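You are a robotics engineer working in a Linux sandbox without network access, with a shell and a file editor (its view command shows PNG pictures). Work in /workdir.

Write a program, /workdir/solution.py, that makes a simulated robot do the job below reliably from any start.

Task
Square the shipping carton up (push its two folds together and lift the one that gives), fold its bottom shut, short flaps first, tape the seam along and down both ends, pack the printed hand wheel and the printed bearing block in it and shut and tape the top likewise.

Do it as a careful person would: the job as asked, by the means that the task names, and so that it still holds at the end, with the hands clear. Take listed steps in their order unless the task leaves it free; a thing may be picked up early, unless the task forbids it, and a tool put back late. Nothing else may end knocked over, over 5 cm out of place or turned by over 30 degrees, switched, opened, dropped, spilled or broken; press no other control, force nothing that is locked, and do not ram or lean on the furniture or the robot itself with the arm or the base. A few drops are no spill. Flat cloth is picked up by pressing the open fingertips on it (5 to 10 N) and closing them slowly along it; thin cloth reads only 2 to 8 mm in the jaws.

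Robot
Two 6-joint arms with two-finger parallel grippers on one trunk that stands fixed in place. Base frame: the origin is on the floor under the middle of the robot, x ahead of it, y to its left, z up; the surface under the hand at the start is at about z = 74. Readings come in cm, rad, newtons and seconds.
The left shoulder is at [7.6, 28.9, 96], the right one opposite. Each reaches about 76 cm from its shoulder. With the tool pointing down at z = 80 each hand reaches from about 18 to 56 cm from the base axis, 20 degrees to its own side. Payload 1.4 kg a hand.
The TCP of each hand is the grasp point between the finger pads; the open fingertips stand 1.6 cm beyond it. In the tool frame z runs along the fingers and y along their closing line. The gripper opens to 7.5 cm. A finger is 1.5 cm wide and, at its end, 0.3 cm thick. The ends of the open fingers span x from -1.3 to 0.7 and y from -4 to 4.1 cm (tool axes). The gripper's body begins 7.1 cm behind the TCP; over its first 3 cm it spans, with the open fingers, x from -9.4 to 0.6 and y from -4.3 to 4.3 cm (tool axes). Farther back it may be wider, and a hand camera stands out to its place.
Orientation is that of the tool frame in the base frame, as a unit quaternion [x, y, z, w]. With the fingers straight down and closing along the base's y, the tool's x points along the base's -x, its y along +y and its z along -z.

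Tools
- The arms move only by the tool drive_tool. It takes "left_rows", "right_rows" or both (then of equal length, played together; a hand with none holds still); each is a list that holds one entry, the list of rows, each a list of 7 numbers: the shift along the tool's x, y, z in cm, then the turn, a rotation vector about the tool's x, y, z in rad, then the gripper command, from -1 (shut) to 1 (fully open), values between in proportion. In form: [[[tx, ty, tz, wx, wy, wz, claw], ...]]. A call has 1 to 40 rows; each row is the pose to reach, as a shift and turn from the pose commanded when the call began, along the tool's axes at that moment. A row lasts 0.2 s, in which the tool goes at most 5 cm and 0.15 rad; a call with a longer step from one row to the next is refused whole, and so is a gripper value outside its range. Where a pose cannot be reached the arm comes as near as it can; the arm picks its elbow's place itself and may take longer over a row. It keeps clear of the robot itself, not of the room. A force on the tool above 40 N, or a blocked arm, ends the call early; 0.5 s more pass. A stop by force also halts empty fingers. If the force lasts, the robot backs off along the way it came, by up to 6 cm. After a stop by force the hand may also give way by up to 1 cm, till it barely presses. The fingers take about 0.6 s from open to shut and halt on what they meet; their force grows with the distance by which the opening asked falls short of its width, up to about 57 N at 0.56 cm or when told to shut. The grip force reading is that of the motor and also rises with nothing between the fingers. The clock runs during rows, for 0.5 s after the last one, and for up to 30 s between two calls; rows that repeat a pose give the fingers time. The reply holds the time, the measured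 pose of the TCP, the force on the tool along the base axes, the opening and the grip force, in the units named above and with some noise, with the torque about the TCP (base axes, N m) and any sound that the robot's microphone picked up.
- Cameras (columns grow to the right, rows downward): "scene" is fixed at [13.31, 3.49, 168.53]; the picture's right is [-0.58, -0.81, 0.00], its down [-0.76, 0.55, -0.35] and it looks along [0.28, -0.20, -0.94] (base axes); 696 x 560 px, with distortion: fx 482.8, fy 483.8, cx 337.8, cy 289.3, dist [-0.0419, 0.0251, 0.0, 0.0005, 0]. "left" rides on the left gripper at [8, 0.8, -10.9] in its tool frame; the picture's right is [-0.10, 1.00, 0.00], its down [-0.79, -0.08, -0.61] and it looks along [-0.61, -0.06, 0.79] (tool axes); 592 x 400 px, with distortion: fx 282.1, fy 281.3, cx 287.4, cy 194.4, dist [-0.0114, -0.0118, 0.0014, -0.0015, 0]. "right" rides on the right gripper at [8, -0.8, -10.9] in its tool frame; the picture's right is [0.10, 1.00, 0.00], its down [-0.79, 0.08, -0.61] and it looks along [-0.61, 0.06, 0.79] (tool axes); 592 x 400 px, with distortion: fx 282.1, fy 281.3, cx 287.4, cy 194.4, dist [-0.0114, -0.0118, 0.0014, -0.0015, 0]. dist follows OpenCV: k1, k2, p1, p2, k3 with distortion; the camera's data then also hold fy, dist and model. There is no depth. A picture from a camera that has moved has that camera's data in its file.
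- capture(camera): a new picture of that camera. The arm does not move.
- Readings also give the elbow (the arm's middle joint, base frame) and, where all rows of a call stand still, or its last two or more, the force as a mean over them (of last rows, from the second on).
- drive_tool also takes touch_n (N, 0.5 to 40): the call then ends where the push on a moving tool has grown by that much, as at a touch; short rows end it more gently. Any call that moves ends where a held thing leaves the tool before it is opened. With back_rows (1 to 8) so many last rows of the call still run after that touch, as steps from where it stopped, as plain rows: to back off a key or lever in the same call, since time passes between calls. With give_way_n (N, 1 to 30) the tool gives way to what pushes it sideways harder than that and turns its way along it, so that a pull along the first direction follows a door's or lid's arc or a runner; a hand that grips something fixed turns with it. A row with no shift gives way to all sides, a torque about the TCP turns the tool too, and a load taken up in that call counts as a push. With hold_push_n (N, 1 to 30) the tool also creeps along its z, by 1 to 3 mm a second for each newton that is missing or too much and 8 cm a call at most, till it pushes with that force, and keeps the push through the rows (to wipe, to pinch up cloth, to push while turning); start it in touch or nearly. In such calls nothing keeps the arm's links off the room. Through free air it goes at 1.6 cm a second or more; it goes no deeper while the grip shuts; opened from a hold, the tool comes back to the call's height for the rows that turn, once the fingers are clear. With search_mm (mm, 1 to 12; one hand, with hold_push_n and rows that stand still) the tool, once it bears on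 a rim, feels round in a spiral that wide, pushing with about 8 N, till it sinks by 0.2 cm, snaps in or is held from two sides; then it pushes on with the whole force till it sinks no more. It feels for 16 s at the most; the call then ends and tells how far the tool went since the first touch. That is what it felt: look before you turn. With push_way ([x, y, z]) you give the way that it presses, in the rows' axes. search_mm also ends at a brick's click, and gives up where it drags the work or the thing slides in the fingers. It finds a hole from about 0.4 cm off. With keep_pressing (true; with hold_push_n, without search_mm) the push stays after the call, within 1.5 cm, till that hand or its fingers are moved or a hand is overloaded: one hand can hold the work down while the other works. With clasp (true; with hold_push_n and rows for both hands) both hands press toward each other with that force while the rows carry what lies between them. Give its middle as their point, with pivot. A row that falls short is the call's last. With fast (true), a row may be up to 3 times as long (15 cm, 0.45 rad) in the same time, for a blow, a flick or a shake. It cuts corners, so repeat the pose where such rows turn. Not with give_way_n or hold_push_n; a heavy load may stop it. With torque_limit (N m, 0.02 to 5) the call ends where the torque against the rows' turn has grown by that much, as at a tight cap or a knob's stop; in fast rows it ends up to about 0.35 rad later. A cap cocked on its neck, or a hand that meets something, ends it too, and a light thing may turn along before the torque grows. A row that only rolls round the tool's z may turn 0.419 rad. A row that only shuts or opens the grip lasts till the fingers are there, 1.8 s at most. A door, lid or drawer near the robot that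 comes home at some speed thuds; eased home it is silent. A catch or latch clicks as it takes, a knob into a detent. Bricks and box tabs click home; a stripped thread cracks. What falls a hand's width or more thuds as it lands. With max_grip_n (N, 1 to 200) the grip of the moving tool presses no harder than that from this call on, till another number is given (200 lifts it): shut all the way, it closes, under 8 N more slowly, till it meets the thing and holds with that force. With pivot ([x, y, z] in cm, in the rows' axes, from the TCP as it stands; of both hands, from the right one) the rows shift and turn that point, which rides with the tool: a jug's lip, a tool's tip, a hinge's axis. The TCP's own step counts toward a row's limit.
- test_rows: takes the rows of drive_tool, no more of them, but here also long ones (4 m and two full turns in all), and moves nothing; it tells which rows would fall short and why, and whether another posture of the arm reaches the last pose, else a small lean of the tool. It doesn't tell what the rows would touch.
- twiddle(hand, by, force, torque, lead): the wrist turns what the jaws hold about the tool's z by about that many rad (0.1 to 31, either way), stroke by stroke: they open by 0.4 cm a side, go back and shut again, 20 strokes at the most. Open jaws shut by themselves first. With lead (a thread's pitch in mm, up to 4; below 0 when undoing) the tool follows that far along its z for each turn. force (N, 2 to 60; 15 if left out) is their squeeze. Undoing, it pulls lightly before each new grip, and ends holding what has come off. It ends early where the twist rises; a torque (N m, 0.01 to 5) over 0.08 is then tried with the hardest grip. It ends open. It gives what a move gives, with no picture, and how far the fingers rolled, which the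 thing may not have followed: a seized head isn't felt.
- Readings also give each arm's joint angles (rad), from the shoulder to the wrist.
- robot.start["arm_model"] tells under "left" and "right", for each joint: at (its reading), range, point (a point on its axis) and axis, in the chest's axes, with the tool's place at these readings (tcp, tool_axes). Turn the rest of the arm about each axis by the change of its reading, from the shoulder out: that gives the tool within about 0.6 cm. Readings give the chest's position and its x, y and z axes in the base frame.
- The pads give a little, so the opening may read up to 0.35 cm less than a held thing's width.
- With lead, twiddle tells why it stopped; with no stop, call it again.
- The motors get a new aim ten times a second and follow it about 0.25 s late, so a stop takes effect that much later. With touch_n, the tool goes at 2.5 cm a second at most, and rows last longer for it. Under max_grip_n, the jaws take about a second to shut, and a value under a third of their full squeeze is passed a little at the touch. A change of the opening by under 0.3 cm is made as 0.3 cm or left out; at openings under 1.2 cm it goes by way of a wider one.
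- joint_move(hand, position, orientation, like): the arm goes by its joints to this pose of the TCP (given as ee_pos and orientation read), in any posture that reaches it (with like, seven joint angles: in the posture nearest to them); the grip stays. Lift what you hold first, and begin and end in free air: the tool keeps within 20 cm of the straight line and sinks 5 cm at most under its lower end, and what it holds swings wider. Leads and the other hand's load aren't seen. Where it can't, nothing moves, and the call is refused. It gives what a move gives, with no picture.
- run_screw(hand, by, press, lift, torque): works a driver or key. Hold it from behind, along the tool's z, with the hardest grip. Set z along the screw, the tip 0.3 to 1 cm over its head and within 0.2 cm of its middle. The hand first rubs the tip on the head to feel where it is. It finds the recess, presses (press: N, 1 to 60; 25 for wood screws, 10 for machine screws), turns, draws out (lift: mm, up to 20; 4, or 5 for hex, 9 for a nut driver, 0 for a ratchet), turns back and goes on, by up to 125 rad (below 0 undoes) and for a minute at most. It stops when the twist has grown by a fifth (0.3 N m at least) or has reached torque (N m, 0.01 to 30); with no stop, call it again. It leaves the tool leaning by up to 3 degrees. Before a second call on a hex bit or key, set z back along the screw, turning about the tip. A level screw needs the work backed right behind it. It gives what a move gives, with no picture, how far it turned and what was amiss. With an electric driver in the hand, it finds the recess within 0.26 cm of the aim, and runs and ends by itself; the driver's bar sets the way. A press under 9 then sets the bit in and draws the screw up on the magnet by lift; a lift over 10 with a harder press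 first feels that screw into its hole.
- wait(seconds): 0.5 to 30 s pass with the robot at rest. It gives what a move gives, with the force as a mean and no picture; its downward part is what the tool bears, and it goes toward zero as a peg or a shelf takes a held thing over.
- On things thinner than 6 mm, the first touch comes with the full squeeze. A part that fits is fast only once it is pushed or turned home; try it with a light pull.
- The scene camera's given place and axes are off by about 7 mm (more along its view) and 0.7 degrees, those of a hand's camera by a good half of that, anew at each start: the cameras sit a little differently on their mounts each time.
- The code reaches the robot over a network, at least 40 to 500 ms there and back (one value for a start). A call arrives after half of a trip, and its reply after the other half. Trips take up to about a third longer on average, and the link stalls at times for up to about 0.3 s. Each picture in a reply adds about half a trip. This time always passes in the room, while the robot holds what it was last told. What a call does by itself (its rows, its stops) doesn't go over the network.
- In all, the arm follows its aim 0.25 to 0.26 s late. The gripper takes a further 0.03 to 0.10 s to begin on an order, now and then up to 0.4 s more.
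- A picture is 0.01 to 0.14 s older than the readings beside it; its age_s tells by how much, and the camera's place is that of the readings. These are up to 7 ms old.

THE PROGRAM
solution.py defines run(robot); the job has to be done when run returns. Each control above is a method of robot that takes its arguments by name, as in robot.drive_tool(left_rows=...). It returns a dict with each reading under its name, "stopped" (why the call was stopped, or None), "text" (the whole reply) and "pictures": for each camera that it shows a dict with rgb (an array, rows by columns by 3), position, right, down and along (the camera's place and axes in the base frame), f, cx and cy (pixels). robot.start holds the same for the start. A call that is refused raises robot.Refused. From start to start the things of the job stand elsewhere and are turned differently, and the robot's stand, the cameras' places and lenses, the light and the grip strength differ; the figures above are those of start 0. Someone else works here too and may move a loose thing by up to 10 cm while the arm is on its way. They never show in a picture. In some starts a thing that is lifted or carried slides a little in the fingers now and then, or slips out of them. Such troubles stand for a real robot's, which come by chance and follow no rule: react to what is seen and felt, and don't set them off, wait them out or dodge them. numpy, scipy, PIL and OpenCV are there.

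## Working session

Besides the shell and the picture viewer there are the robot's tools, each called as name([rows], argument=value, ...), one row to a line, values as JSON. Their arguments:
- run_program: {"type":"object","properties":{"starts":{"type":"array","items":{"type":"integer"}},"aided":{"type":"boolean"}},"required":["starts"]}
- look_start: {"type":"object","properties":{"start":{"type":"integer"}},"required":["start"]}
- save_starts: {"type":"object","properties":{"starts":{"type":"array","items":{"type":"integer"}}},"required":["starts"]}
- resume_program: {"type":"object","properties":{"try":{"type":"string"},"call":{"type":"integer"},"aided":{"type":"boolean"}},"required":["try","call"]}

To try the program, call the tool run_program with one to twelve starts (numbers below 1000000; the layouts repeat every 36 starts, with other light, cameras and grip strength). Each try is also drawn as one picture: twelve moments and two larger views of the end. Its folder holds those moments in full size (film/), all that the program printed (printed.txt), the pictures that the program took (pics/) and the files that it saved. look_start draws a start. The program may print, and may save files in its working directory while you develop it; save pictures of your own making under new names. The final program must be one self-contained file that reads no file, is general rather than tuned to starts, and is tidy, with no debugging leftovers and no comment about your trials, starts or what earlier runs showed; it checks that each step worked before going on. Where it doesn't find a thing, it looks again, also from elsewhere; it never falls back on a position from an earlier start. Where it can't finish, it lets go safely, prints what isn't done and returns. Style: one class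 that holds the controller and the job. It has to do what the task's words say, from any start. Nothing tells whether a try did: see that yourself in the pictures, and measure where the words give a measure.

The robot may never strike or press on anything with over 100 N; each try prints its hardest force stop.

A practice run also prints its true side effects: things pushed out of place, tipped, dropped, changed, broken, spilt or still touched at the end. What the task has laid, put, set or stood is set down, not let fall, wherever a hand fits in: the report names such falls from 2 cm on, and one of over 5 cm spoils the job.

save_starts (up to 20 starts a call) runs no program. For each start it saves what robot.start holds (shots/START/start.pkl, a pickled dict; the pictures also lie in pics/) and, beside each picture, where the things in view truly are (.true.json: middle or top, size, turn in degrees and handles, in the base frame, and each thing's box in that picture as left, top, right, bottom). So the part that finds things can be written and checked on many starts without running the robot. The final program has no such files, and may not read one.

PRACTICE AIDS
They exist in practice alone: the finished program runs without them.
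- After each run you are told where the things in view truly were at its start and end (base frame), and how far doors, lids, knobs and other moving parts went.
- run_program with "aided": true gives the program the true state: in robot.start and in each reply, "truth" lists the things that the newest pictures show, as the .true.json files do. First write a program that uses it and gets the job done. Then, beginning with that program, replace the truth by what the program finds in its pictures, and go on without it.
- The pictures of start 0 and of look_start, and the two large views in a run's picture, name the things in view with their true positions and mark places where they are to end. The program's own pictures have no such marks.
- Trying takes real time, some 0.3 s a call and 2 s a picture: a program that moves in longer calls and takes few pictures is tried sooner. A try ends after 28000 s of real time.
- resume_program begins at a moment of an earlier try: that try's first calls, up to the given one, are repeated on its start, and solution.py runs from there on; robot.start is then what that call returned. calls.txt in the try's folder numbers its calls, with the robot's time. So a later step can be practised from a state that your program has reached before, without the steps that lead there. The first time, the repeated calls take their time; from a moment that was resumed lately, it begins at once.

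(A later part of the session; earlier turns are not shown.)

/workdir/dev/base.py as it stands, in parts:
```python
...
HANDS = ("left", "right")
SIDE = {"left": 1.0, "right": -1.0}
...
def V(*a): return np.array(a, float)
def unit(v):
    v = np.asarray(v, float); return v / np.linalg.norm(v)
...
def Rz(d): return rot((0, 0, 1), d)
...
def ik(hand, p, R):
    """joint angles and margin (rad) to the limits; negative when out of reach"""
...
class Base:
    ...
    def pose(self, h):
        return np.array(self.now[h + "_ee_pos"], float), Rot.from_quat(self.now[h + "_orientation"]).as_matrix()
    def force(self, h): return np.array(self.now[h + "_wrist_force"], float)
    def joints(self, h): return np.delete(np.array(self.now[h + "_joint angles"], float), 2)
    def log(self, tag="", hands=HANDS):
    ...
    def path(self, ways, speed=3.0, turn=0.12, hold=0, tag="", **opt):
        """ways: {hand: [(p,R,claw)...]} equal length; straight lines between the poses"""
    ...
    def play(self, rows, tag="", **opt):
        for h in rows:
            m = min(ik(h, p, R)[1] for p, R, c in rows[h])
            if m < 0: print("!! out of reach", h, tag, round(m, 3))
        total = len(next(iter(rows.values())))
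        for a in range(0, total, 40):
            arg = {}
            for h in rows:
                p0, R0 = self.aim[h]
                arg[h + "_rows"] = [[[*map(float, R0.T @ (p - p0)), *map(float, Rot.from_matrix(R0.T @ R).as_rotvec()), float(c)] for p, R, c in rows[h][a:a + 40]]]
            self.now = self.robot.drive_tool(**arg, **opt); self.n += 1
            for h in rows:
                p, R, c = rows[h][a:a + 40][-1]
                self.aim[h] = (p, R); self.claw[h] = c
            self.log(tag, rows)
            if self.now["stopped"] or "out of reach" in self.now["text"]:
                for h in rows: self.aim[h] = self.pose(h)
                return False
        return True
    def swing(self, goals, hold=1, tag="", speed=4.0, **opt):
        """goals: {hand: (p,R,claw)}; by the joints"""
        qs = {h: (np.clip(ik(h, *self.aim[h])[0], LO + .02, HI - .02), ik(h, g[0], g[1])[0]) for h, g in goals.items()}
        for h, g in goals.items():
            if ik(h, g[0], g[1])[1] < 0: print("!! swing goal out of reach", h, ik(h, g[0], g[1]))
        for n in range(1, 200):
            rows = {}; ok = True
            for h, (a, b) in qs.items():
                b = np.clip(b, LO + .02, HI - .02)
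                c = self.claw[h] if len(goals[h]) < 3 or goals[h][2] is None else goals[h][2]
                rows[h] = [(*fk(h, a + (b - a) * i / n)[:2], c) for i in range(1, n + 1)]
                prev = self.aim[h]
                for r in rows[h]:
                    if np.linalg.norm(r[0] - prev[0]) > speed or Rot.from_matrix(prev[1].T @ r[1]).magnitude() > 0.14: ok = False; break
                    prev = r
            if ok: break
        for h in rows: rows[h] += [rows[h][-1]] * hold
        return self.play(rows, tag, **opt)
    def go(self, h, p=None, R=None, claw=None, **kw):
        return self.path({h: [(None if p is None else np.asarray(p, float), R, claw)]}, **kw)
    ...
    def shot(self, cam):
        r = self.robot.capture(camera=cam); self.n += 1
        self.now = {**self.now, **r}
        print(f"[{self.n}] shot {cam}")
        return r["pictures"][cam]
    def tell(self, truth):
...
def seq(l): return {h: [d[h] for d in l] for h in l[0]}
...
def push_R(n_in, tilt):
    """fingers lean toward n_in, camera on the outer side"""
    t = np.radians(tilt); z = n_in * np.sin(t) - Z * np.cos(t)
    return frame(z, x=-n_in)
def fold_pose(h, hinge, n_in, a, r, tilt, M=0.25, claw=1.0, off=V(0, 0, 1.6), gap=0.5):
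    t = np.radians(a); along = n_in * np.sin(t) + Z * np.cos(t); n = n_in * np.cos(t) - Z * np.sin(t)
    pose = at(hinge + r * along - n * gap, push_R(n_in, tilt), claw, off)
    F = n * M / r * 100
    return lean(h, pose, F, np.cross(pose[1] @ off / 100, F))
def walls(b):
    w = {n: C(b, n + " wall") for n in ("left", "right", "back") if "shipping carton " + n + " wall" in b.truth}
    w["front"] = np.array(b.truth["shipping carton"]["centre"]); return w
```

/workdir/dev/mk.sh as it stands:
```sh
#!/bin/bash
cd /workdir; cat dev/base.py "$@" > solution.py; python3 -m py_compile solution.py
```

View /tmp/a.png

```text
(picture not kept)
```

```bash
cd /workdir; ls runs | tail -3; cat runs/025_start27/calls.txt | tail -12; cat dev/s3.py | head -60
```

```text
023_start27
024_start27
025_start27
56 182.2 s capture
57 182.3 s capture
58 182.4 s capture
59 185.7 s drive_tool
60 185.7 s capture
61 196.3 s wait
62 199.6 s drive_tool
63 215.2 s wait
64 218.6 s drive_tool
65 218.7 s capture
66 229.3 s wait
67 259.8 s wait
import sys,json,glob; sys.path.insert(0,'dev')
from base import *
for k in range(36):
    T={}
    for f in glob.glob(f'shots/{k}/**/*.true.json',recursive=True):
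        for t in json.load(open(f))['things']: T[t['name']]=t
    s=f"{k:2d}"
    for n in ("shipping carton","printed hand wheel","printed bearing block","red tape gun","carton leaflet"):
        t=T.get(n); s+= " | %5.1f %5.1f %4d"%(*t['centre'][:2],t['yaw']) if t else " |                 "
    print(s)
for al in (0,-20,20):
  for yc in (0,-8):
    for xc in (30,36,42,48):
        s=""
        for z in (79,83,87,92,96):
            ok=[]
            for th in range(-30,150,5):
                m=min(ik(h,V(xc,yc+SIDE[h]*10.7,z),Ry(th)@Rz(-SIDE[h]*al)@Ry(-90)@DOWN)[1] for h in HANDS)
                if m>0.03: ok.append(th)
            s+=f" z{z}:{ok[0] if ok else None}..{ok[-1] if ok else None}"
        print(al,yc,xc,s)
```

```bash
cd /workdir; cat > /tmp/t.py <<'EOF'
import sys; sys.path.insert(0,'/workdir/dev')
from base import *
def marg(c,psi,half,zh,poses):
    # pair of flaps whose hinges lie at +-half along azimuth psi (left hand takes the +y one)
    e=Rz(psi)@V(1,0,0)
    if e[1]<0:e=-e
    m=9
    for h in HANDS:
        for a,r,t,M,g in poses:
            p=fold_pose(h,V(*c,zh)+SIDE[h]*e*half,-SIDE[h]*e,a,r,t,M,gap=g); m=min(m,ik(h,p[0],p[1])[1])
    return m
for T in (50,40):
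  S=[(0,5.8,T,0,3),(45,5.6,T-5,.22,.6),(90,4.5,32,.26,.6),(140,4,25,.3,.6)]
  L=[(0,5.8,T,0,3),(45,5.6,T,.3,.6),(90,5,45,.35,.6)]
  for zh in (91,83.5):
    print("T",T,"zh",zh)
    for x in (34,38,42,46):
        for y in (-16,-8,0):
            print(x,y," ".join(f"{psi}:{marg((x,y),psi,10.7,zh,S):.2f}/{marg((x,y),psi+90,7.7,zh+.4,L):.2f}" for psi in (45,60,75,90,105,120,135,150,165,180,195,210)))
EOF
python3 /tmp/t.py
```

```text
T 50 zh 91
34 -16 45:-0.46/-0.82 60:-0.06/-0.98 75:0.13/-1.00 90:-0.08/-1.04 105:-0.31/-0.73 120:-0.57/-0.60 135:-0.94/-0.42 150:-0.97/0.03 165:-0.98/0.25 180:-0.99/0.00 195:-0.74/-0.24 210:-0.63/-0.48
34 -8 45:-0.62/-0.75 60:-0.11/-0.91 75:0.42/-0.95 90:0.21/-0.99 105:-0.09/-0.81 120:-0.41/-0.72 135:-0.87/-0.58 150:-0.91/-0.01 165:-0.94/0.50 180:-0.96/0.32 195:-0.81/-0.00 210:-0.73/-0.32
34 0 45:-0.75/-0.73 60:-0.25/-0.82 75:0.17/-0.89 90:0.55/-0.93 105:0.17/-0.89 120:-0.25/-0.82 135:-0.75/-0.73 150:-0.83/-0.15 165:-0.88/0.26 180:-0.91/0.65 195:-0.88/0.26 210:-0.83/-0.15
38 -16 45:-0.48/-0.92 60:-0.26/-0.96 75:0.20/-0.99 90:-0.08/-1.01 105:-0.39/-0.74 120:-0.87/-0.61 135:-0.91/-0.44 150:-0.94/-0.20 165:-0.96/0.31 180:-0.97/0.00 195:-0.74/-0.30 210:-0.64/-0.67
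38 -8 45:-0.62/-0.84 60:-0.45/-0.90 75:0.30/-0.94 90:0.20/-0.97 105:-0.16/-0.81 120:-0.65/-0.72 135:-0.84/-0.58 150:-0.89/-0.38 165:-0.92/0.38 180:-0.95/0.30 195:-0.81/-0.07 210:-0.73/-0.49
38 0 45:-0.74/-0.72 60:-0.51/-0.81 75:0.08/-0.88 90:0.51/-0.92 105:0.08/-0.88 120:-0.51/-0.81 135:-0.74/-0.72 150:-0.82/-0.35 165:-0.87/0.17 180:-0.91/0.60 195:-0.87/0.17 210:-0.82/-0.35
42 -16 45:-0.49/-0.89 60:-0.28/-0.93 75:-0.01/-0.97 90:-0.12/-0.99 105:-0.55/-0.74 120:-0.84/-0.63 135:-0.89/-0.45 150:-0.92/-0.22 165:-0.94/0.11 180:-0.96/-0.03 195:-0.75/-0.43 210:-0.64/-0.83
42 -8 45:-0.62/-0.81 60:-0.45/-0.88 75:0.15/-0.92 90:0.16/-0.96 105:-0.28/-0.81 120:-0.74/-0.72 135:-0.82/-0.59 150:-0.87/-0.40 165:-0.91/0.22 180:-0.93/0.26 195:-0.81/-0.19 210:-0.73/-0.72
42 0 45:-0.73/-0.71 60:-0.61/-0.81 75:-0.05/-0.87 90:0.45/-0.91 105:-0.05/-0.87 120:-0.61/-0.81 135:-0.73/-0.71 150:-0.81/-0.57 165:-0.86/0.04 180:-0.90/0.53 195:-0.86/0.04 210:-0.81/-0.57
46 -16 45:-0.50/-0.87 60:-0.29/-0.91 75:-0.03/-0.95 90:-0.19/-0.98 105:-0.72/-0.75 120:-0.81/-0.63 135:-0.86/-0.47 150:-0.90/-0.24 165:-0.93/0.00 180:-0.94/-0.10 195:-0.75/-0.69 210:-0.65/-0.80
46 -8 45:-0.61/-0.80 60:-0.45/-0.86 75:-0.22/-0.91 90:0.10/-0.95 105:-0.59/-0.81 120:-0.71/-0.72 135:-0.80/-0.59 150:-0.86/-0.40 165:-0.90/-0.13 180:-0.92/0.19 195:-0.81/-0.44 210:-0.73/-0.69
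46 0 45:-0.72/-0.70 60:-0.59/-0.80 75:-0.35/-0.86 90:0.37/-0.91 105:-0.35/-0.86 120:-0.59/-0.80 135:-0.72/-0.70 150:-0.80/-0.56 165:-0.86/-0.19 180:-0.89/0.44 195:-0.86/-0.19 210:-0.80/-0.56
T 50 zh 83.5
34 -16 45:-0.34/-0.54 60:0.29/-0.85 75:0.22/-0.87 90:-0.05/-0.90 105:-0.27/-0.62 120:-0.44/-0.49 135:-0.60/-0.29 150:-0.84/0.37 165:-0.86/0.42 180:-0.91/0.08 195:-0.63/-0.18 210:-0.51/-0.38
34 -8 45:-0.49/-0.37 60:0.19/-0.78 75:0.64/-0.83 90:0.33/-0.86 105:0.01/-0.70 120:-0.23/-0.60 135:-0.50/-0.45 150:-0.78/0.28 165:-0.82/0.61 180:-0.84/0.50 195:-0.70/0.13 210:-0.61/-0.15
34 0 45:-0.49/-0.32 60:0.02/-0.70 75:0.35/-0.77 90:0.68/-0.81 105:0.35/-0.77 120:0.02/-0.70 135:-0.49/-0.32 150:-0.71/0.12 165:-0.77/0.48 180:-0.81/0.71 195:-0.77/0.48 210:-0.71/0.12
38 -16 45:-0.36/-0.79 60:-0.03/-0.83 75:0.32/-0.86 90:0.00/-0.92 105:-0.24/-0.64 120:-0.45/-0.51 135:-0.79/-0.32 150:-0.82/0.06 165:-0.85/0.49 180:-0.93/0.12 195:-0.64/-0.15 210:-0.53/-0.37
38 -8 45:-0.49/-0.70 60:-0.01/-0.77 75:0.58/-0.82 90:0.35/-0.85 105:0.02/-0.70 120:-0.27/-0.60 135:-0.71/-0.46 150:-0.77/0.09 165:-0.81/0.66 180:-0.84/0.50 195:-0.71/0.13 210:-0.62/-0.17
38 0 45:-0.61/-0.59 60:-0.12/-0.70 75:0.32/-0.77 90:0.68/-0.81 105:0.32/-0.77 120:-0.12/-0.70 135:-0.61/-0.59 150:-0.70/-0.02 165:-0.76/0.44 180:-0.80/0.70 195:-0.76/0.44 210:-0.70/-0.02
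42 -16 45:-0.38/-0.77 60:-0.15/-0.82 75:0.17/-0.85 90:0.05/-0.93 105:-0.22/-0.65 120:-0.71/-0.52 135:-0.77/-0.34 150:-0.81/-0.10 165:-0.84/0.34 180:-0.94/0.16 195:-0.65/-0.13 210:-0.54/-0.67
42 -8 45:-0.50/-0.69 60:-0.32/-0.76 75:0.44/-0.81 90:0.37/-0.84 105:0.01/-0.71 120:-0.61/-0.61 135:-0.70/-0.47 150:-0.76/-0.27 165:-0.80/0.51 180:-0.85/0.50 195:-0.71/0.11 210:-0.62/-0.41
42 0 45:-0.61/-0.59 60:-0.48/-0.69 75:0.24/-0.76 90:0.68/-0.81 105:0.24/-0.76 120:-0.48/-0.69 135:-0.61/-0.59 150:-0.70/-0.29 165:-0.76/0.33 180:-0.80/0.69 195:-0.76/0.33 210:-0.70/-0.29
46 -16 45:-0.39/-0.75 60:-0.17/-0.80 75:0.00/-0.84 90:0.09/-0.94 105:-0.46/-0.65 120:-0.68/-0.53 135:-0.75/-0.36 150:-0.79/-0.12 165:-0.83/0.01 180:-0.94/0.19 195:-0.66/-0.29 210:-0.55/-0.67
46 -8 45:-0.50/-0.68 60:-0.32/-0.75 75:0.25/-0.80 90:0.38/-0.86 105:-0.15/-0.71 120:-0.59/-0.62 135:-0.69/-0.48 150:-0.75/-0.28 165:-0.79/0.30 180:-0.87/0.47 195:-0.71/-0.04 210:-0.63/-0.57
46 0 45:-0.60/-0.59 60:-0.47/-0.69 75:0.07/-0.76 90:0.65/-0.80 105:0.07/-0.76 120:-0.47/-0.69 135:-0.60/-0.59 150:-0.69/-0.43 165:-0.76/0.17 180:-0.80/0.69 195:-0.76/0.17 210:-0.69/-0.43
T 40 zh 91
34 -16 45:-0.39/-0.55 60:-0.14/-0.87 75:0.21/-0.89 90:0.03/-0.90 105:-0.16/-0.60 120:-0.38/-0.49 135:-0.73/-0.35 150:-0.85/-0.13 165:-0.87/0.29 180:-0.88/0.10 195:-0.61/-0.11 210:-0.51/-0.31
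34 -8 45:-0.51/-0.48 60:-0.05/-0.80 75:0.36/-0.83 90:0.26/-0.89 105:0.02/-0.68 120:-0.24/-0.60 135:-0.66/-0.49 150:-0.79/0.01 165:-0.82/0.41 180:-0.84/0.33 195:-0.68/0.08 210:-0.61/-0.18
34 0 45:-0.64/-0.54 60:-0.12/-0.70 75:0.21/-0.76 90:0.49/-0.82 105:0.21/-0.76 120:-0.12/-0.70 135:-0.64/-0.54 150:-0.71/-0.06 165:-0.75/0.27 180:-0.79/0.55 195:-0.75/0.27 210:-0.71/-0.06
38 -16 45:-0.39/-0.80 60:-0.24/-0.84 75:0.16/-0.90 90:0.02/-0.93 105:-0.23/-0.61 120:-0.57/-0.50 135:-0.79/-0.36 150:-0.82/-0.20 165:-0.84/0.17 180:-0.89/0.09 195:-0.61/-0.16 210:-0.52/-0.45
38 -8 45:-0.51/-0.72 60:-0.39/-0.77 75:0.25/-0.83 90:0.24/-0.88 105:-0.05/-0.68 120:-0.41/-0.60 135:-0.72/-0.49 150:-0.77/-0.35 165:-0.80/0.29 180:-0.82/0.31 195:-0.68/0.02 210:-0.61/-0.31
38 0 45:-0.62/-0.61 60:-0.32/-0.69 75:0.12/-0.75 90:0.45/-0.81 105:0.12/-0.75 120:-0.32/-0.69 135:-0.62/-0.61 150:-0.69/-0.23 165:-0.74/0.18 180:-0.78/0.50 195:-0.74/0.18 210:-0.69/-0.23
42 -16 45:-0.40/-0.77 60:-0.24/-0.83 75:-0.01/-0.87 90:-0.01/-0.90 105:-0.35/-0.61 120:-0.72/-0.51 135:-0.76/-0.37 150:-0.80/-0.21 165:-0.82/-0.03 180:-0.90/0.05 195:-0.61/-0.27 210:-0.52/-0.71
42 -8 45:-0.51/-0.69 60:-0.38/-0.75 75:0.10/-0.81 90:0.20/-0.86 105:-0.16/-0.68 120:-0.63/-0.60 135:-0.70/-0.48 150:-0.75/-0.34 165:-0.78/0.13 180:-0.81/0.26 195:-0.68/-0.09 210:-0.60/-0.61
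42 0 45:-0.61/-0.59 60:-0.51/-0.68 75:-0.00/-0.74 90:0.39/-0.81 105:-0.00/-0.74 120:-0.51/-0.68 135:-0.61/-0.59 150:-0.68/-0.48 165:-0.73/0.06 180:-0.77/0.44 195:-0.73/0.06 210:-0.68/-0.48
46 -16 45:-0.40/-0.74 60:-0.25/-0.80 75:-0.08/-0.85 90:-0.08/-0.90 105:-0.61/-0.61 120:-0.68/-0.51 135:-0.74/-0.38 150:-0.78/-0.21 165:-0.80/-0.03 180:-0.91/-0.02 195:-0.61/-0.59 210:-0.52/-0.68
46 -8 45:-0.50/-0.67 60:-0.37/-0.74 75:-0.22/-0.80 90:0.13/-0.84 105:-0.45/-0.67 120:-0.60/-0.59 135:-0.67/-0.48 150:-0.73/-0.34 165:-0.77/-0.17 180:-0.82/0.18 195:-0.67/-0.30 210:-0.60/-0.58
46 0 45:-0.59/-0.58 60:-0.49/-0.67 75:-0.28/-0.74 90:0.30/-0.80 105:-0.28/-0.74 120:-0.49/-0.67 135:-0.59/-0.58 150:-0.67/-0.47 165:-0.72/-0.19 180:-0.76/0.34 195:-0.72/-0.19 210:-0.67/-0.47
T 40 zh 83.5
34 -16 45:-0.26/-0.42 60:0.28/-0.58 75:0.42/-0.76 90:0.13/-0.86 105:-0.10/-0.49 120:-0.30/-0.38 135:-0.46/-0.23 150:-0.72/0.32 165:-0.75/0.58 180:-0.87/0.26 195:-0.50/-0.01 210:-0.40/-0.23
34 -8 45:-0.39/-0.22 60:0.26/-0.48 75:0.65/-0.71 90:0.49/-0.74 105:0.18/-0.57 120:-0.07/-0.48 135:-0.28/-0.18 150:-0.66/0.32 165:-0.70/0.61 180:-0.76/0.62 195:-0.57/0.29 210:-0.49/0.01
34 0 45:-0.21/-0.11 60:0.17/-0.58 75:0.48/-0.64 90:0.80/-0.70 105:0.48/-0.64 120:0.17/-0.58 135:-0.21/-0.11 150:-0.58/0.24 165:-0.64/0.56 180:-0.68/0.86 195:-0.64/0.56 210:-0.58/0.24
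38 -16 45:-0.28/-0.42 60:-0.07/-0.71 75:0.47/-0.74 90:0.17/-0.88 105:-0.08/-0.50 120:-0.28/-0.39 135:-0.66/-0.24 150:-0.70/-0.02 165:-0.76/0.47 180:-0.89/0.29 195:-0.51/0.01 210:-0.41/-0.22
38 -8 45:-0.39/-0.37 60:0.08/-0.65 75:0.54/-0.70 90:0.49/-0.76 105:0.18/-0.57 120:-0.08/-0.48 135:-0.59/-0.36 150:-0.64/0.15 165:-0.68/0.58 180:-0.78/0.60 195:-0.57/0.27 210:-0.49/-0.01
38 0 45:-0.50/-0.48 60:0.03/-0.57 75:0.41/-0.64 90:0.75/-0.69 105:0.41/-0.64 120:0.03/-0.57 135:-0.50/-0.48 150:-0.57/0.10 165:-0.63/0.47 180:-0.68/0.80 195:-0.63/0.47 210:-0.57/0.10
42 -16 45:-0.29/-0.64 60:-0.12/-0.69 75:0.17/-0.75 90:0.20/-0.89 105:-0.06/-0.51 120:-0.49/-0.40 135:-0.64/-0.26 150:-0.68/-0.08 165:-0.76/0.17 180:-0.90/0.31 195:-0.52/0.02 210:-0.42/-0.30
42 -8 45:-0.39/-0.57 60:-0.25/-0.63 75:0.41/-0.69 90:0.49/-0.79 105:0.14/-0.57 120:-0.30/-0.49 135:-0.57/-0.37 150:-0.63/-0.21 165:-0.67/0.45 180:-0.80/0.55 195:-0.57/0.21 210:-0.50/-0.17
42 0 45:-0.49/-0.47 60:-0.23/-0.56 75:0.30/-0.63 90:0.68/-0.69 105:0.30/-0.63 120:-0.23/-0.56 135:-0.49/-0.47 150:-0.57/-0.10 165:-0.63/0.36 180:-0.71/0.72 195:-0.63/0.36 210:-0.57/-0.10
46 -16 45:-0.29/-0.62 60:-0.13/-0.68 75:0.00/-0.76 90:0.19/-0.90 105:-0.20/-0.52 120:-0.56/-0.41 135:-0.62/-0.27 150:-0.67/-0.09 165:-0.77/0.00 180:-0.91/0.24 195:-0.52/-0.10 210:-0.42/-0.55
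46 -8 45:-0.39/-0.55 60:-0.25/-0.62 75:0.20/-0.68 90:0.42/-0.80 105:0.00/-0.57 120:-0.47/-0.49 135:-0.56/-0.37 150:-0.62/-0.22 165:-0.67/0.21 180:-0.82/0.47 195:-0.57/0.08 210:-0.50/-0.46
46 0 45:-0.48/-0.47 60:-0.37/-0.56 75:0.14/-0.63 90:0.59/-0.71 105:0.14/-0.63 120:-0.37/-0.56 135:-0.48/-0.47 150:-0.56/-0.34 165:-0.62/0.21 180:-0.73/0.63 195:-0.62/0.21 210:-0.56/-0.34
```

```bash
cd /workdir; cat > dev/e11.py <<'EOF'
def run(robot):
    b = Base(robot); b.shot("scene"); b.tell(b.now["truth"])
    w=walls(b); print(w)
    ey=unit((w["left"]-w["right"])*V(1,1,0)); c=(w["left"]+w["right"])/2; c[2]=91.2; ex=np.cross(ey,Z)
    def P(a,r,t,M,gap=.6,claw=.5): return {h:fold_pose(h,H[h],N[h],a,r,t,M,gap=gap,claw=claw) for h in HANDS}
    b.aim={h:fold_pose(h,c-.4*Z+SIDE[h]*ey*10.68,-SIDE[h]*ey,40,5.5,45,0,gap=.6)[:2] for h in HANDS}
    b.path({h:[(b.aim[h][0]+V(0,SIDE[h]*3,6),None,None),(b.aim[h][0]+V(-2,SIDE[h]*(16 if h=="left" else 3),7),None,None)] for h in HANDS})
    R=push_R(ey,25); g=c+7.7*ex+5.4*Z-1*ey
    b.swing({"right":(g+V(0,-2,5.5),R,.3)})
    b.go("right",g,speed=1.5,hold=1)
    b.go("right",claw=-1,hold=4,max_grip_n=30)
    c1=V(43,-8,91.2); yaw0=np.degrees(np.arctan2(ey[1],ey[0])); tw=-10-yaw0
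    b.path({"right":[(c+(c1-c)*f+Rz(tw*f)@(g-c)+Z*min(1.0,8*f,8*(1-f)),Rz(tw*f)@R,-1) for f in np.linspace(0.1,1,10)]},speed=1.5,turn=.1,hold=2)
    b.go("right",claw=.3,hold=3)
    p,R=b.aim["right"]; b.path({"right":[(p+V(-2,0,5.5),None,None),(p+V(-2,-6,6),None,None)]},speed=1.5)
    b.shot("scene"); b.tell(b.now["truth"]); w=walls(b); print(w)
    c=(w["front"]+w["back"])/2; c[2]=91.2; e=unit((w["front"]-w["back"])*V(1,1,0))
    H={h:c+SIDE[h]*e*7.68 for h in HANDS}; N={h:-SIDE[h]*e for h in HANDS}
    b.swing(P(0,5.8,50,0,gap=4))
    b.path(seq([P(0,5.8,52,0,gap=1),P(10,5.8,52,.1),P(25,5.6,52,.2),P(45,5.2,52,.3)]),speed=1,hold=1); b.shot("scene")
    b.path(seq([P(60,5,52,.32),P(75,4.8,52,.34),P(90,4.6,52,.36)]),speed=1,hold=1); b.shot("scene")
    b.now=robot.wait(seconds=30); b.log("w")
    b.path(seq([P(75,4.8,52,.2),P(60,5,52,.1),P(40,5.3,52,0),P(20,5.5,52,0,gap=2)]),speed=1,hold=1); b.shot("scene")
EOF
dev/mk.sh dev/e11.py
```

```text
(no output)
```

resume_program(try="runs/025_start27", call=60, aided=true)

```text
start 27: the program ran to its end; ended at 244 s after 17 calls; force stops 0; side effects: post carton front bottom is still touched; picture: runs/026_start27/film.png
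truly, at the start (base frame, cm): shipping carton middle [43.2, -5.5, 74.2], turned -90.0 degrees; printed hand wheel middle [33.0, 9.2, 75.5], turned 38.0 degrees; shipping carton inside top [39.0, -5.5, 81.8], turned -90.0 degrees; printed bearing block middle [57.3, 16.7, 75.7], turned 49.0 degrees; shipping carton back bottom flap middle [34.6, -20.5, 75.1], turned to 0.0 degrees (shut 90.0, open 0.0); shipping carton front bottom flap middle [34.6, -5.5, 74.2], turned to 0.0 degrees (shut 90.0, open 0.0); shipping carton left bottom flap middle [35.0, -2.5, 74.8], turned to 0.0 degrees (shut 90.0, open 0.0); shipping carton back wall middle [43.2, -20.5, 75.1], turned to 178.0 degrees (shut 90.0, open 0.0); shipping carton left wall middle [43.2, -2.5, 74.8], turned to 2.0 degrees (shut 90.0, open 0.0); shipping carton back top flap middle [51.8, -20.5, 75.1], turned to 0.0 degrees (shut 90.0, open 0.0); shipping carton front top flap middle [51.8, -5.5, 74.2], turned to 0.0 degrees (shut 90.0, open 0.0); shipping carton left top flap middle [51.4, -2.5, 74.8], turned to 0.0 degrees (shut 90.0, open 0.0); red tape gun middle [46.6, -44.1, 76.9], turned 10.0 degrees
truly, at the end (base frame, cm): shipping carton middle [19.1, -4.8, 85.3], turned -91.0 degrees; printed hand wheel middle [33.0, 9.2, 75.5], turned 38.0 degrees; shipping carton inside top [26.0, -5.0, 90.6], turned -91.0 degrees; printed bearing block middle [57.3, 16.7, 75.7], turned 49.0 degrees; shipping carton front bottom flap middle [17.6, -4.8, 93.8], turned to -1.5 degrees (shut 90.0, open 0.0); shipping carton left bottom flap middle [26.0, 1.6, 91.0], turned to 88.3 degrees (shut 90.0, open 0.0); shipping carton back bottom flap middle [32.8, -5.8, 96.2], turned to 1.3 degrees (shut 90.0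, open 0.0); shipping carton right bottom flap middle [25.9, -12.2, 91.0], turned to 87.3 degrees (shut 90.0, open 0.0); shipping carton left wall middle [26.9, 5.4, 86.5], turned to 87.7 degrees (shut 90.0, open 0.0); shipping carton back wall middle [34.2, -5.8, 87.7], turned to 92.3 degrees (shut 90.0, open 0.0); shipping carton right wall middle [26.4, -16.0, 86.4], turned to 87.7 degrees (shut 90.0, open 0.0); shipping carton front top flap middle [20.5, -4.8, 76.8], turned to 1.3 degrees (shut 90.0, open 0.0); shipping carton back top flap middle [35.6, -5.8, 79.1], turned to 0.1 degrees (shut 90.0, open 0.0); shipping carton left top flap middle [28.2, 5.4, 78.4], turned to 0.1 degrees (shut 90.0, open 0.0); carton leaflet middle [76.6, -15.0, 87.3], turned -90.0 degrees; shipping carton right top flap middle [27.7, -16.0, 78.3], turned to 0.1 degrees (shut 90.0, open 0.0)
truly, parts that move: shipping carton back bottom flap turns from 90 (shut) to 0 (open) degrees: 0 at the start, 0 to 1.7 on the way, 1.3 at the end; shipping carton front bottom flap turns from 90 (shut) to 0 (open) degrees: 0 at the start, -2.1 to 0 on the way, -1.5 at the end; shipping carton left bottom flap turns from 90 (shut) to 0 (open) degrees: 0 at the start, 0 to 160.6 on the way, 88.3 at the end; shipping carton back wall turns from 90 (shut) to 0 (open) degrees: 178 at the start, 92 to 178 on the way, 92.3 at the end; shipping carton left wall turns from 90 (shut) to 0 (open) degrees: 2 at the start, 2 to 88 on the way, 87.7 at the end; shipping carton back top flap turns from 90 (shut) to 0 (open) degrees: 0 at the start, 0 to 0.1 on the way, 0.1 at the end; shipping carton front top flap turns from 90 (shut) to 0 (open) degrees: 0 at the start, 0 to 1.9 on the way, 1.3 at the end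; shipping carton left top flap turns from 90 (shut) to 0 (open) degrees: 0 at the start, 0 to 0.1 on the way, 0.1 at the end
ck': array([38.2, -9.6, 86.4]), 'front': array([24.1, -3.4, 86.4])}
!! swing goal out of reach right (array([ 0.3 ,  1.17,  0.24,  2.46,  1.04, -2.63]), np.float64(-0.9264052855694151))
[10]  t=209.9 
    l p=[19.17 -0.01 97.55] e=[-0.17  1.3  -0.48] er=[ 5.6  1.3 -0.1] F=[ 0.   0.4 -0.3] w=5.6 g=0.1
    r p=[54.65 -9.83 91.73] e=[-3.87 -1.36 -1.56] er=[-2.   6.6 -0.3] F=[7.1 2.3 1.5] w=5.66 g=0.1
      truth: C@[18.9, -4.8, 85.2] y-91.0 t80 lW=88 bW=92 rW=88 f_b=-2 l_b=88 b_b=1 r_b=87 f_t=1 b_t=0 l_t=0 r_t=0 red tape gun@[46.6, -44.1, 76.9] y10.0 t0
!! out of reach right  -0.968
[11]  t=210.9 
    l p=[19.36 -0.17 97.5 ] e=[-6.76  3.95  1.34] er=[6.1 2.9 0.2] F=[-0.1  2.4 -0.1] w=5.6 g=0.0
    r p=[53.77 -9.78 91.85] e=[17.59 -1.15 -4.37] er=[ -2.  -31.  -27.6] F=[1.6 0.3 1.6] w=5.66 g=0.0 right hand out of reach, approached as far as the arm can: row 2 (row 2: joint 6 at its end (1 is at the shoulder); short by 1.0 cm and 0.052 rad)
      truth: C@[18.9, -4.8, 85.2] y-91.0 t80 lW=88 bW=92 rW=88 f_b=-2 l_b=88 b_b=1 r_b=87 f_t=1 b_t=0 l_t=0 r_t=0 red tape gun@[46.6, -44.1, 76.9] y10.0 t0
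[12] shot scene
!! out of reach right  -0.557
[13]  t=211.9 
    l p=[19.86 -0.38 97.4 ] e=[-6.01  2.82  6.44] er=[ 0.5 -1.7  2.1] F=[ 0.  -1.9  1.8] w=5.6 g=0.0
    r p=[53.29 -9.65 91.91] e=[16.52 -1.37  0.64] er=[ -0.2 -24.8 -28.8] F=[-6.3 -1.9 -1.6] w=5.66 g=0.1 right hand out of reach, approached as far as the arm can: row 1 (row 1: joint 6 at its end (1 is at the shoulder); short by 0.4 cm and 0.017 rad)
      truth: C@[19.0, -4.8, 85.2] y-91.0 t81 lW=88 bW=92 rW=88 f_b=-2 l_b=88 b_b=1 r_b=87 f_t=1 b_t=0 l_t=0 r_t=0
[14] shot scene
[14] w t=242.6 
    l p=[19.87 -0.36 97.39] e=[ 0.01  0.02 -0.01] er=[-0.   0.   0.1] F=[ 0.  -0.7 -0.1] w=5.6 g=0.0
    r p=[53.32 -9.61 92.03] e=[0.03 0.04 0.12] er=[ 0.1 -0.2  0.1] F=[-0.1  0.5  0.9] w=5.66 g=0.0
      truth: C@[19.1, -4.8, 85.2] y-91.0 t81 lW=88 bW=92 rW=88 f_b=-2 l_b=88 b_b=1 r_b=87 f_t=1 b_t=0 l_t=0 r_t=0
!! out of reach right  -0.95
[15]  t=243.4 
    l p=[20.17 -0.62 97.27] e=[-2.8   2.28 -0.77] er=[5.5 2.4 0.7] F=[-0.6 -1.2  1.9] w=5.6 g=0.1
    r p=[52.8  -9.52 92.06] e=[14.71  1.03 -5.4 ] er=[ -2.1 -29.3 -27. ] F=[6.2 1.8 0.2] w=5.66 g=0.2 right hand out of reach, approached as far as the arm can: row 1 (row 1: joint 6 at its end (1 is at the shoulder); short by 0.5 cm and 0.017 rad)
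      truth: C@[19.1, -4.8, 85.3] y-91.0 t81 lW=88 bW=92 rW=88 f_b=-2 l_b=88 b_b=1 r_b=87 f_t=1 b_t=0 l_t=0 r_t=0
[16] shot scene
```

```bash
cd /workdir; head -32 runs/026_start27/printed.txt | cut -c1-220
```

```text
[1] shot scene
      truth: C@[35.3, -9.4, 86.4] y-90.0 t90 lW=87 rW=87 bW=93 l_b=95 r_b=95 f_b=-2 b_b=1 l_t=-0 r_t=0 f_t=1 b_t=0 red tape gun@[46.6, -44.1, 76.9] y10.0 t0
{'left': array([43.1,  0.9, 86.4]), 'right': array([ 42.9, -20.5,  86.4]), 'back': array([ 50.7, -10.2,  86.4]), 'front': array([35.3, -9.4, 86.4])}
[2]  t=188.1 
    l p=[ 41.06  15.8  104.07] e=[-0.02  0.86  0.54] er=[5.7 1.1 0.6] F=[ 2.5 -0.8  0.9] w=7.5 g=0.1
    r p=[ 41.17 -22.12 103.22] e=[ 0.25 -0.58 -0.31] er=[-4.4  0.2  0.6] F=[2.8 0.  0.7] w=7.45 g=0.0
      truth: C@[35.3, -9.4, 86.4] y-90.0 t90 rW=87 bW=93 lW=87 r_b=95 f_b=-2 b_b=1 l_b=95 r_t=0 f_t=1 l_t=-0 b_t=0 red tape gun@[46.6, -44.1, 76.9] y10.0 t0
!! swing goal out of reach right (array([ 0.31,  0.96,  0.24,  1.79,  1.16, -1.23]), np.float64(-0.25752058329624194))
!! out of reach right  -0.0
[3]  t=189.9 
    r p=[ 57.18 -12.23 103.31] e=[ 1.51 -0.93  0.67] er=[-1.1 -4.6  1.3] F=[-3.7  0.1 -2.8] w=4.96 g=0.1 right hand out of reach, approached as far as the arm can: row 6 (row 6: joint 4 at its end (1 is at the shoulder);
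      truth: C@[35.3, -9.4, 86.4] y-90.0 t90 bW=93 rW=87 lW=87 b_b=1 r_b=95 l_b=95 f_b=-2 b_t=0 r_t=0 l_t=-0 f_t=1
[4]  t=192.1 
    r p=[ 47.5  -12.04  95.86] e=[-3.19 -1.17 -0.74] er=[-2.1  6.6  0.1] F=[4.1 0.7 0.2] w=4.93 g=0.1
      truth: C@[27.9, -6.7, 86.4] y-101.0 t90 bW=92 rW=88 lW=88 b_b=2 r_b=88 l_b=88 f_b=-1 b_t=0 r_t=0 l_t=-0 f_t=1
[5]  t=195.5 
    r p=[ 47.43 -12.12  95.88] e=[-3.26 -1.25 -0.72] er=[-2.   6.8 -0. ] F=[1.4 0.  0. ] w=0.0 g=24.1
      truth: C@[27.9, -6.7, 86.4] y-101.0 t90 bW=92 rW=88 lW=88 b_b=2 r_b=88 l_b=88 f_b=-1 b_t=0 r_t=0 l_t=-0 f_t=1
[6]  t=201.0 
    r p=[ 37.48 -16.63  97.27] e=[-3.2  -1.22  0.67] er=[-2.2  6.5 -0. ] F=[3.9 2.  1.8] w=0.0 g=24.5
      truth: C@[24.5, -4.0, 86.4] y-111.0 t90 bW=92 rW=88 lW=88 b_b=2 r_b=87 l_b=88 f_b=-1 b_t=0 r_t=0 f_t=1 l_t=-0 red tape gun@[46.6, -44.1, 76.9] y10.0 t0
[7]  t=202.8 
    r p=[ 37.4  -16.62  97.23] e=[-3.28 -1.21  0.63] er=[-2.3  6.4  0.1] F=[1.4 0.1 0.6] w=4.87 g=0.0
      truth: C@[24.1, -3.4, 86.4] y-112.0 t90 bW=92 rW=88 lW=88 b_b=2 r_b=87 l_b=88 f_b=-1 b_t=0 r_t=0 f_t=1 l_t=-0 red tape gun@[46.6, -44.1, 76.9] y10.0 t0
[8]  t=205.2 
    r p=[ 36.17 -22.31 103.66] e=[-2.51 -0.9   1.06] er=[-2.4  6.5 -0.1] F=[3.4 2.8 2.2] w=4.87 g=0.0
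      truth: C@[24.1, -3.4, 86.4] y-112.0 t90 rW=88 bW=92 lW=88 b_b=2 r_b=87 l_b=88 f_b=-1 r_t=0 b_t=0 l_t=-0 f_t=1 red tape gun@[46.6, -44.1, 76.9] y10.0 t0
[9] shot scene
      truth: C@[24.1, -3.4, 86.4] y-112.0 t90 rW=88 bW=92 lW=88 b_b=2 r_b=87 l_b=88 f_b=-1 r_t=0 b_t=0 l_t=-0 f_t=1 red tape gun@[46.6, -44.1, 76.9] y10.0 t0
{'left': array([35.1,  3.4, 86.4]), 'right': array([ 27.2, -16.4,  86.4]), 'back': array([38.2, -9.6, 86.4]), 'front': array([24.1, -3.4, 86.4])}
!! swing goal out of reach right (array([ 0.3 ,  1.17,  0.24,  2.46,  1.04, -2.63]), np.float64(-0.9264052855694151))
[10]  t=209.9 
```

```bash
cd /workdir; python3 - <<'EOF'
s=open('dev/base.py').read()
s=s.replace('''            if m < 0: print("!! out of reach", h, tag, round(m, 3))''','''            if m < -0.01: raise SystemError(f"!! out of reach {h} {tag} {m:.3f} "+str([(r[0],ik(h,r[0],r[1])[0]) for r in rows[h] if ik(h,r[0],r[1])[1]==m][0]))''')
s=s.replace('''if ik(h, g[0], g[1])[1] < 0: print("!! swing goal out of reach", h, ik(h, g[0], g[1]))''','''if ik(h, g[0], g[1])[1] < 0: raise SystemError(f"!! swing goal out of reach {h} {g[0]} {ik(h, g[0], g[1])}")''')
s=s.replace('''    def force(self, h)''','''    def sync(self, *hands):
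        for h in hands or HANDS: self.aim[h] = self.pose(h)
    def force(self, h)''')
open('dev/base.py','w').write(s)
s=open('dev/e11.py').read()
s=s.replace('''    b.aim={h:fold_pose(h,c-.4*Z+SIDE[h]*ey*10.68,-SIDE[h]*ey,40,5.5,45,0,gap=.6)[:2] for h in HANDS}\n''','')
s=s.replace("R=push_R(ey,25); g=c+7.7*ex+5.4*Z-1*ey","R=push_R(ey,25); g=c-7.7*ex+6.2*Z-2*ey")
s=s.replace("g+V(0,-2,5.5)","g+V(0,-2,4.5)").replace("p+V(-2,0,5.5),None,None),(p+V(-2,-6,6)","p+V(-3,0,4.5),None,None),(p+V(-6,-20,5)")
open('dev/e11.py','w').write(s)
EOF
dev/mk.sh dev/e11.py; cat > /tmp/t.py <<'EOF'
import sys; sys.path.insert(0,'/workdir/dev')
from base import *
c=V(43,-9.8,91.2);ey=V(0,1,0);ex=V(1,0,0)
R=push_R(ey,25); g=c-7.7*ex+6.2*Z-2*ey;c1=V(43,-8,91.2);tw=-100
print(ik("right",g+V(0,-2,4.5),R))
for f in (0,.25,.5,.75,1): p,Q=c+(c1-c)*f+Rz(tw*f)@(g-c),Rz(tw*f)@R; print(p,ik("right",p+Z,Q))
print(ik("right",p+V(-3,0,4.5),Q),ik("right",p+V(-6,-20,5),Q))
EOF
python3 /tmp/t.py
```

```text
(array([ 0.42,  0.15,  1.51,  1.3 ,  1.18, -1.11]), np.float64(0.2357746321174239))
[ 35.3 -11.8  97.4] (array([ 0.48,  0.16,  1.63,  1.14,  1.19, -1.05]), np.float64(0.39637766577390066))
[35.18 -7.91 97.4 ] (array([ 0.61,  0.15,  1.66,  0.95,  1.36, -0.49]), np.float64(0.5845617076840357))
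[36.52 -4.29 97.4 ] (array([0.7 , 0.25, 1.54, 0.91, 1.57, 0.  ]), np.float64(0.6236425521554531))
[39.08 -1.53 97.4 ] (array([0.74, 0.43, 1.3 , 1.02, 1.77, 0.44]), np.float64(0.5118235701953209))
[42.37 -0.07 97.4 ] (array([0.74, 0.68, 0.89, 1.29, 1.91, 0.87]), np.float64(0.24416022083957856))
(array([0.79, 0.62, 0.85, 1.41, 1.92, 0.91]), np.float64(0.1220867820829068)) (array([ 0.36, -0.01,  1.67,  1.1 ,  1.79,  0.5 ]), np.float64(0.43453601225675365))
```

resume_program(try="runs/025_start27", call=60, aided=true)

```text
start 27: the program ran to its end; ended at 248 s after 17 calls; force stops 0; side effects: none; picture: runs/027_start27/film.png
truly, at the start (base frame, cm): shipping carton middle [43.2, -5.5, 74.2], turned -90.0 degrees; printed hand wheel middle [33.0, 9.2, 75.5], turned 38.0 degrees; shipping carton inside top [39.0, -5.5, 81.8], turned -90.0 degrees; printed bearing block middle [57.3, 16.7, 75.7], turned 49.0 degrees; shipping carton back bottom flap middle [34.6, -20.5, 75.1], turned to 0.0 degrees (shut 90.0, open 0.0); shipping carton front bottom flap middle [34.6, -5.5, 74.2], turned to 0.0 degrees (shut 90.0, open 0.0); shipping carton left bottom flap middle [35.0, -2.5, 74.8], turned to 0.0 degrees (shut 90.0, open 0.0); shipping carton back wall middle [43.2, -20.5, 75.1], turned to 178.0 degrees (shut 90.0, open 0.0); shipping carton left wall middle [43.2, -2.5, 74.8], turned to 2.0 degrees (shut 90.0, open 0.0); shipping carton back top flap middle [51.8, -20.5, 75.1], turned to 0.0 degrees (shut 90.0, open 0.0); shipping carton front top flap middle [51.8, -5.5, 74.2], turned to 0.0 degrees (shut 90.0, open 0.0); shipping carton left top flap middle [51.4, -2.5, 74.8], turned to 0.0 degrees (shut 90.0, open 0.0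); red tape gun middle [46.6, -44.1, 76.9], turned 10.0 degrees
truly, at the end (base frame, cm): shipping carton middle [46.0, -2.0, 86.4], turned 168.0 degrees; printed hand wheel middle [33.0, 9.2, 75.5], turned 38.0 degrees; shipping carton inside top [44.3, -9.5, 90.6], turned 168.0 degrees; printed bearing block middle [57.3, 16.7, 75.7], turned 49.0 degrees; shipping carton back bottom flap middle [42.7, -13.9, 93.5], turned to 53.2 degrees (shut 90.0, open 0.0); shipping carton front bottom flap middle [45.3, -5.0, 93.5], turned to 53.3 degrees (shut 90.0, open 0.0); shipping carton back wall middle [42.1, -16.9, 86.4], turned to 92.6 degrees (shut 90.0, open 0.0); shipping carton right bottom flap middle [37.3, -8.1, 90.9], turned to 88.8 degrees (shut 90.0, open 0.0); shipping carton left bottom flap middle [50.8, -10.7, 90.9], turned to 88.8 degrees (shut 90.0, open 0.0); shipping carton right wall middle [33.6, -7.2, 86.4], turned to 87.4 degrees (shut 90.0, open 0.0); shipping carton left wall middle [54.5, -11.7, 86.4], turned to 87.4 degrees (shut 90.0, open 0.0); shipping carton front top flap middle [46.0, -2.0, 77.8], turned to -0.3 degrees (shut 90.0, open 0.0); shipping carton back top flap middle [42.1, -16.8, 77.8], turned to 1.4 degrees (shut 90.0, open 0.0); shipping carton right top flap middle [33.6, -7.2, 78.2], turned to 0.0 degrees (shut 90.0, open 0.0); shipping carton left top flap middle [54.5, -11.7, 78.2], turned to -0.0 degrees (shut 90.0, open 0.0); red tape gun middle [46.6, -44.1, 76.9], turned 10.0 degrees
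truly, parts that move: shipping carton back bottom flap turns from 90 (shut) to 0 (open) degrees: 0 at the start, 0 to 90.3 on the way, 53.2 at the end; shipping carton front bottom flap turns from 90 (shut) to 0 (open) degrees: 0 at the start, -2.1 to 90.3 on the way, 53.3 at the end; shipping carton left bottom flap turns from 90 (shut) to 0 (open) degrees: 0 at the start, 0 to 160.6 on the way, 88.8 at the end; shipping carton back wall turns from 90 (shut) to 0 (open) degrees: 178 at the start, 92.6 to 178 on the way, 92.6 at the end; shipping carton left wall turns from 90 (shut) to 0 (open) degrees: 2 at the start, 2 to 87.4 on the way, 87.4 at the end; shipping carton back top flap turns from 90 (shut) to 0 (open) degrees: 0 at the start, 0 to 1.4 on the way, 1.4 at the end; shipping carton front top flap turns from 90 (shut) to 0 (open) degrees: 0 at the start, -0.3 to 1.9 on the way, -0.3 at the end; shipping carton left top flap turns from 90 (shut) to 0 (open) degrees: 0 at the start, 0 to 0 on the way, -0 at the end
 bW=93 f_b=-1 r_b=88 l_b=88 b_b=1 f_t=1 r_t=0 l_t=-0 b_t=0
[8]  t=206.0 
    r p=[ 36.35 -20.08 102.36] e=[-0.02 -0.01 -0.04] er=[-0.1 -0.  -0. ] F=[0.9 0.4 0.9] w=4.84 g=0.0
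      truth: C@[45.2, -1.1, 86.4] y171.0 t90 bW=93 rW=87 lW=87 b_b=1 r_b=88 f_b=-1 l_b=88 b_t=0 r_t=0 f_t=1 l_t=-0 red tape gun@[46.6, -44.1, 76.9] y10.0 t0
[9] shot scene
      truth: C@[45.2, -1.1, 86.4] y171.0 t90 bW=93 rW=87 lW=87 b_b=1 r_b=88 f_b=-1 l_b=88 b_t=0 r_t=0 f_t=1 l_t=-0 red tape gun@[46.6, -44.1, 76.9] y10.0 t0
{'left': array([ 54.2, -10.4,  86.4]), 'right': array([33.1, -6.9, 86.4]), 'back': array([ 42.1, -16.1,  86.4]), 'front': array([45.2, -1.1, 86.4])}
[10]  t=209.5 
    l p=[46.28  4.02 98.06] e=[ 0.02 -0.02  0.03] er=[-0.4 -0.3 -0.1] F=[ 2.2 -0.1  1.2] w=5.6 g=0.0
    r p=[ 41.07 -21.14  98.07] e=[0.03 0.1  0.04] er=[-0.3  0.2  0. ] F=[-0.4 -0.6  0.7] w=5.63 g=0.1
      truth: C@[45.2, -1.1, 86.4] y171.0 t90 bW=93 lW=87 rW=87 f_b=-1 b_b=1 l_b=88 r_b=88 f_t=1 b_t=0 l_t=-0 r_t=0 red tape gun@[46.6, -44.1, 76.9] y10.0 t0
[11]  t=212.3 
    l p=[44.9  -2.68 96.43] e=[0.38 0.63 0.36] er=[ 0.6 -1.1  0.3] F=[2.3 6.5 6.2] w=5.6 g=0.0
    r p=[ 42.46 -14.46  96.39] e=[ 0.1  -0.54  0.22] er=[-1.  -0.4 -0.7] F=[-1.8 -5.2  6.3] w=5.63 g=0.1
      truth: C@[46.0, -1.8, 86.4] y168.0 t90 bW=93 rW=87 lW=87 b_b=41 f_b=42 r_b=88 l_b=88 b_t=0 f_t=1 r_t=0 l_t=-0 red tape gun@[46.6, -44.1, 76.9] y10.0 t0
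[12] shot scene
[13]  t=214.4 
    l p=[44.64 -4.25 93.14] e=[ 0.39 -1.27  1.91] er=[-5.3 -1.  -0.9] F=[ 1.4  1.  11.5] w=5.6 g=0.1
    r p=[ 43.08 -12.93  93.01] e=[1.22 1.1  1.63] er=[ 3.5 -4.5  2.1] F=[-0.2  0.4 10.3] w=5.63 g=0.0
      truth: C@[46.0, -2.0, 86.4] y168.0 t90 bW=93 lW=87 rW=87 b_b=90 f_b=90 r_b=90 l_b=90 b_t=1 f_t=-0 l_t=-0 r_t=0
[14] shot scene
[14] w t=245.0 
    l p=[44.64 -4.27 93.14] e=[ 0.39 -1.29  1.91] er=[-5.4 -1.  -0.9] F=[ 0.7  0.7 11. ] w=5.6 g=0.0
    r p=[ 43.08 -12.85  93.  ] e=[1.22 1.18 1.62] er=[ 3.7 -4.4  2.2] F=[-0.2 -0.5  9.9] w=5.63 g=0.1
      truth: C@[46.0, -2.0, 86.4] y168.0 t90 bW=93 rW=87 lW=87 b_b=90 f_b=90 r_b=90 l_b=90 b_t=1 f_t=-0 r_t=0 l_t=-0
[15]  t=248.0 
    l p=[45.51  0.08 97.91] e=[ 0.05 -0.07 -0.13] er=[-0.2 -0.1  0.1] F=[ 0.4 -0.2 -0.3] w=5.6 g=0.0
    r p=[ 41.85 -17.34  97.91] e=[ 0.01  0.01 -0.13] er=[-0.3  0.1  0.2] F=[ 0.2 -0.2 -0.6] w=5.63 g=0.0
      truth: C@[46.0, -2.0, 86.4] y168.0 t90 bW=93 rW=87 lW=87 b_b=53 f_b=53 r_b=89 l_b=89 f_t=-0 b_t=1 r_t=0 l_t=-0 red tape gun@[46.6, -44.1, 76.9] y10.0 t0
[16] shot scene
```

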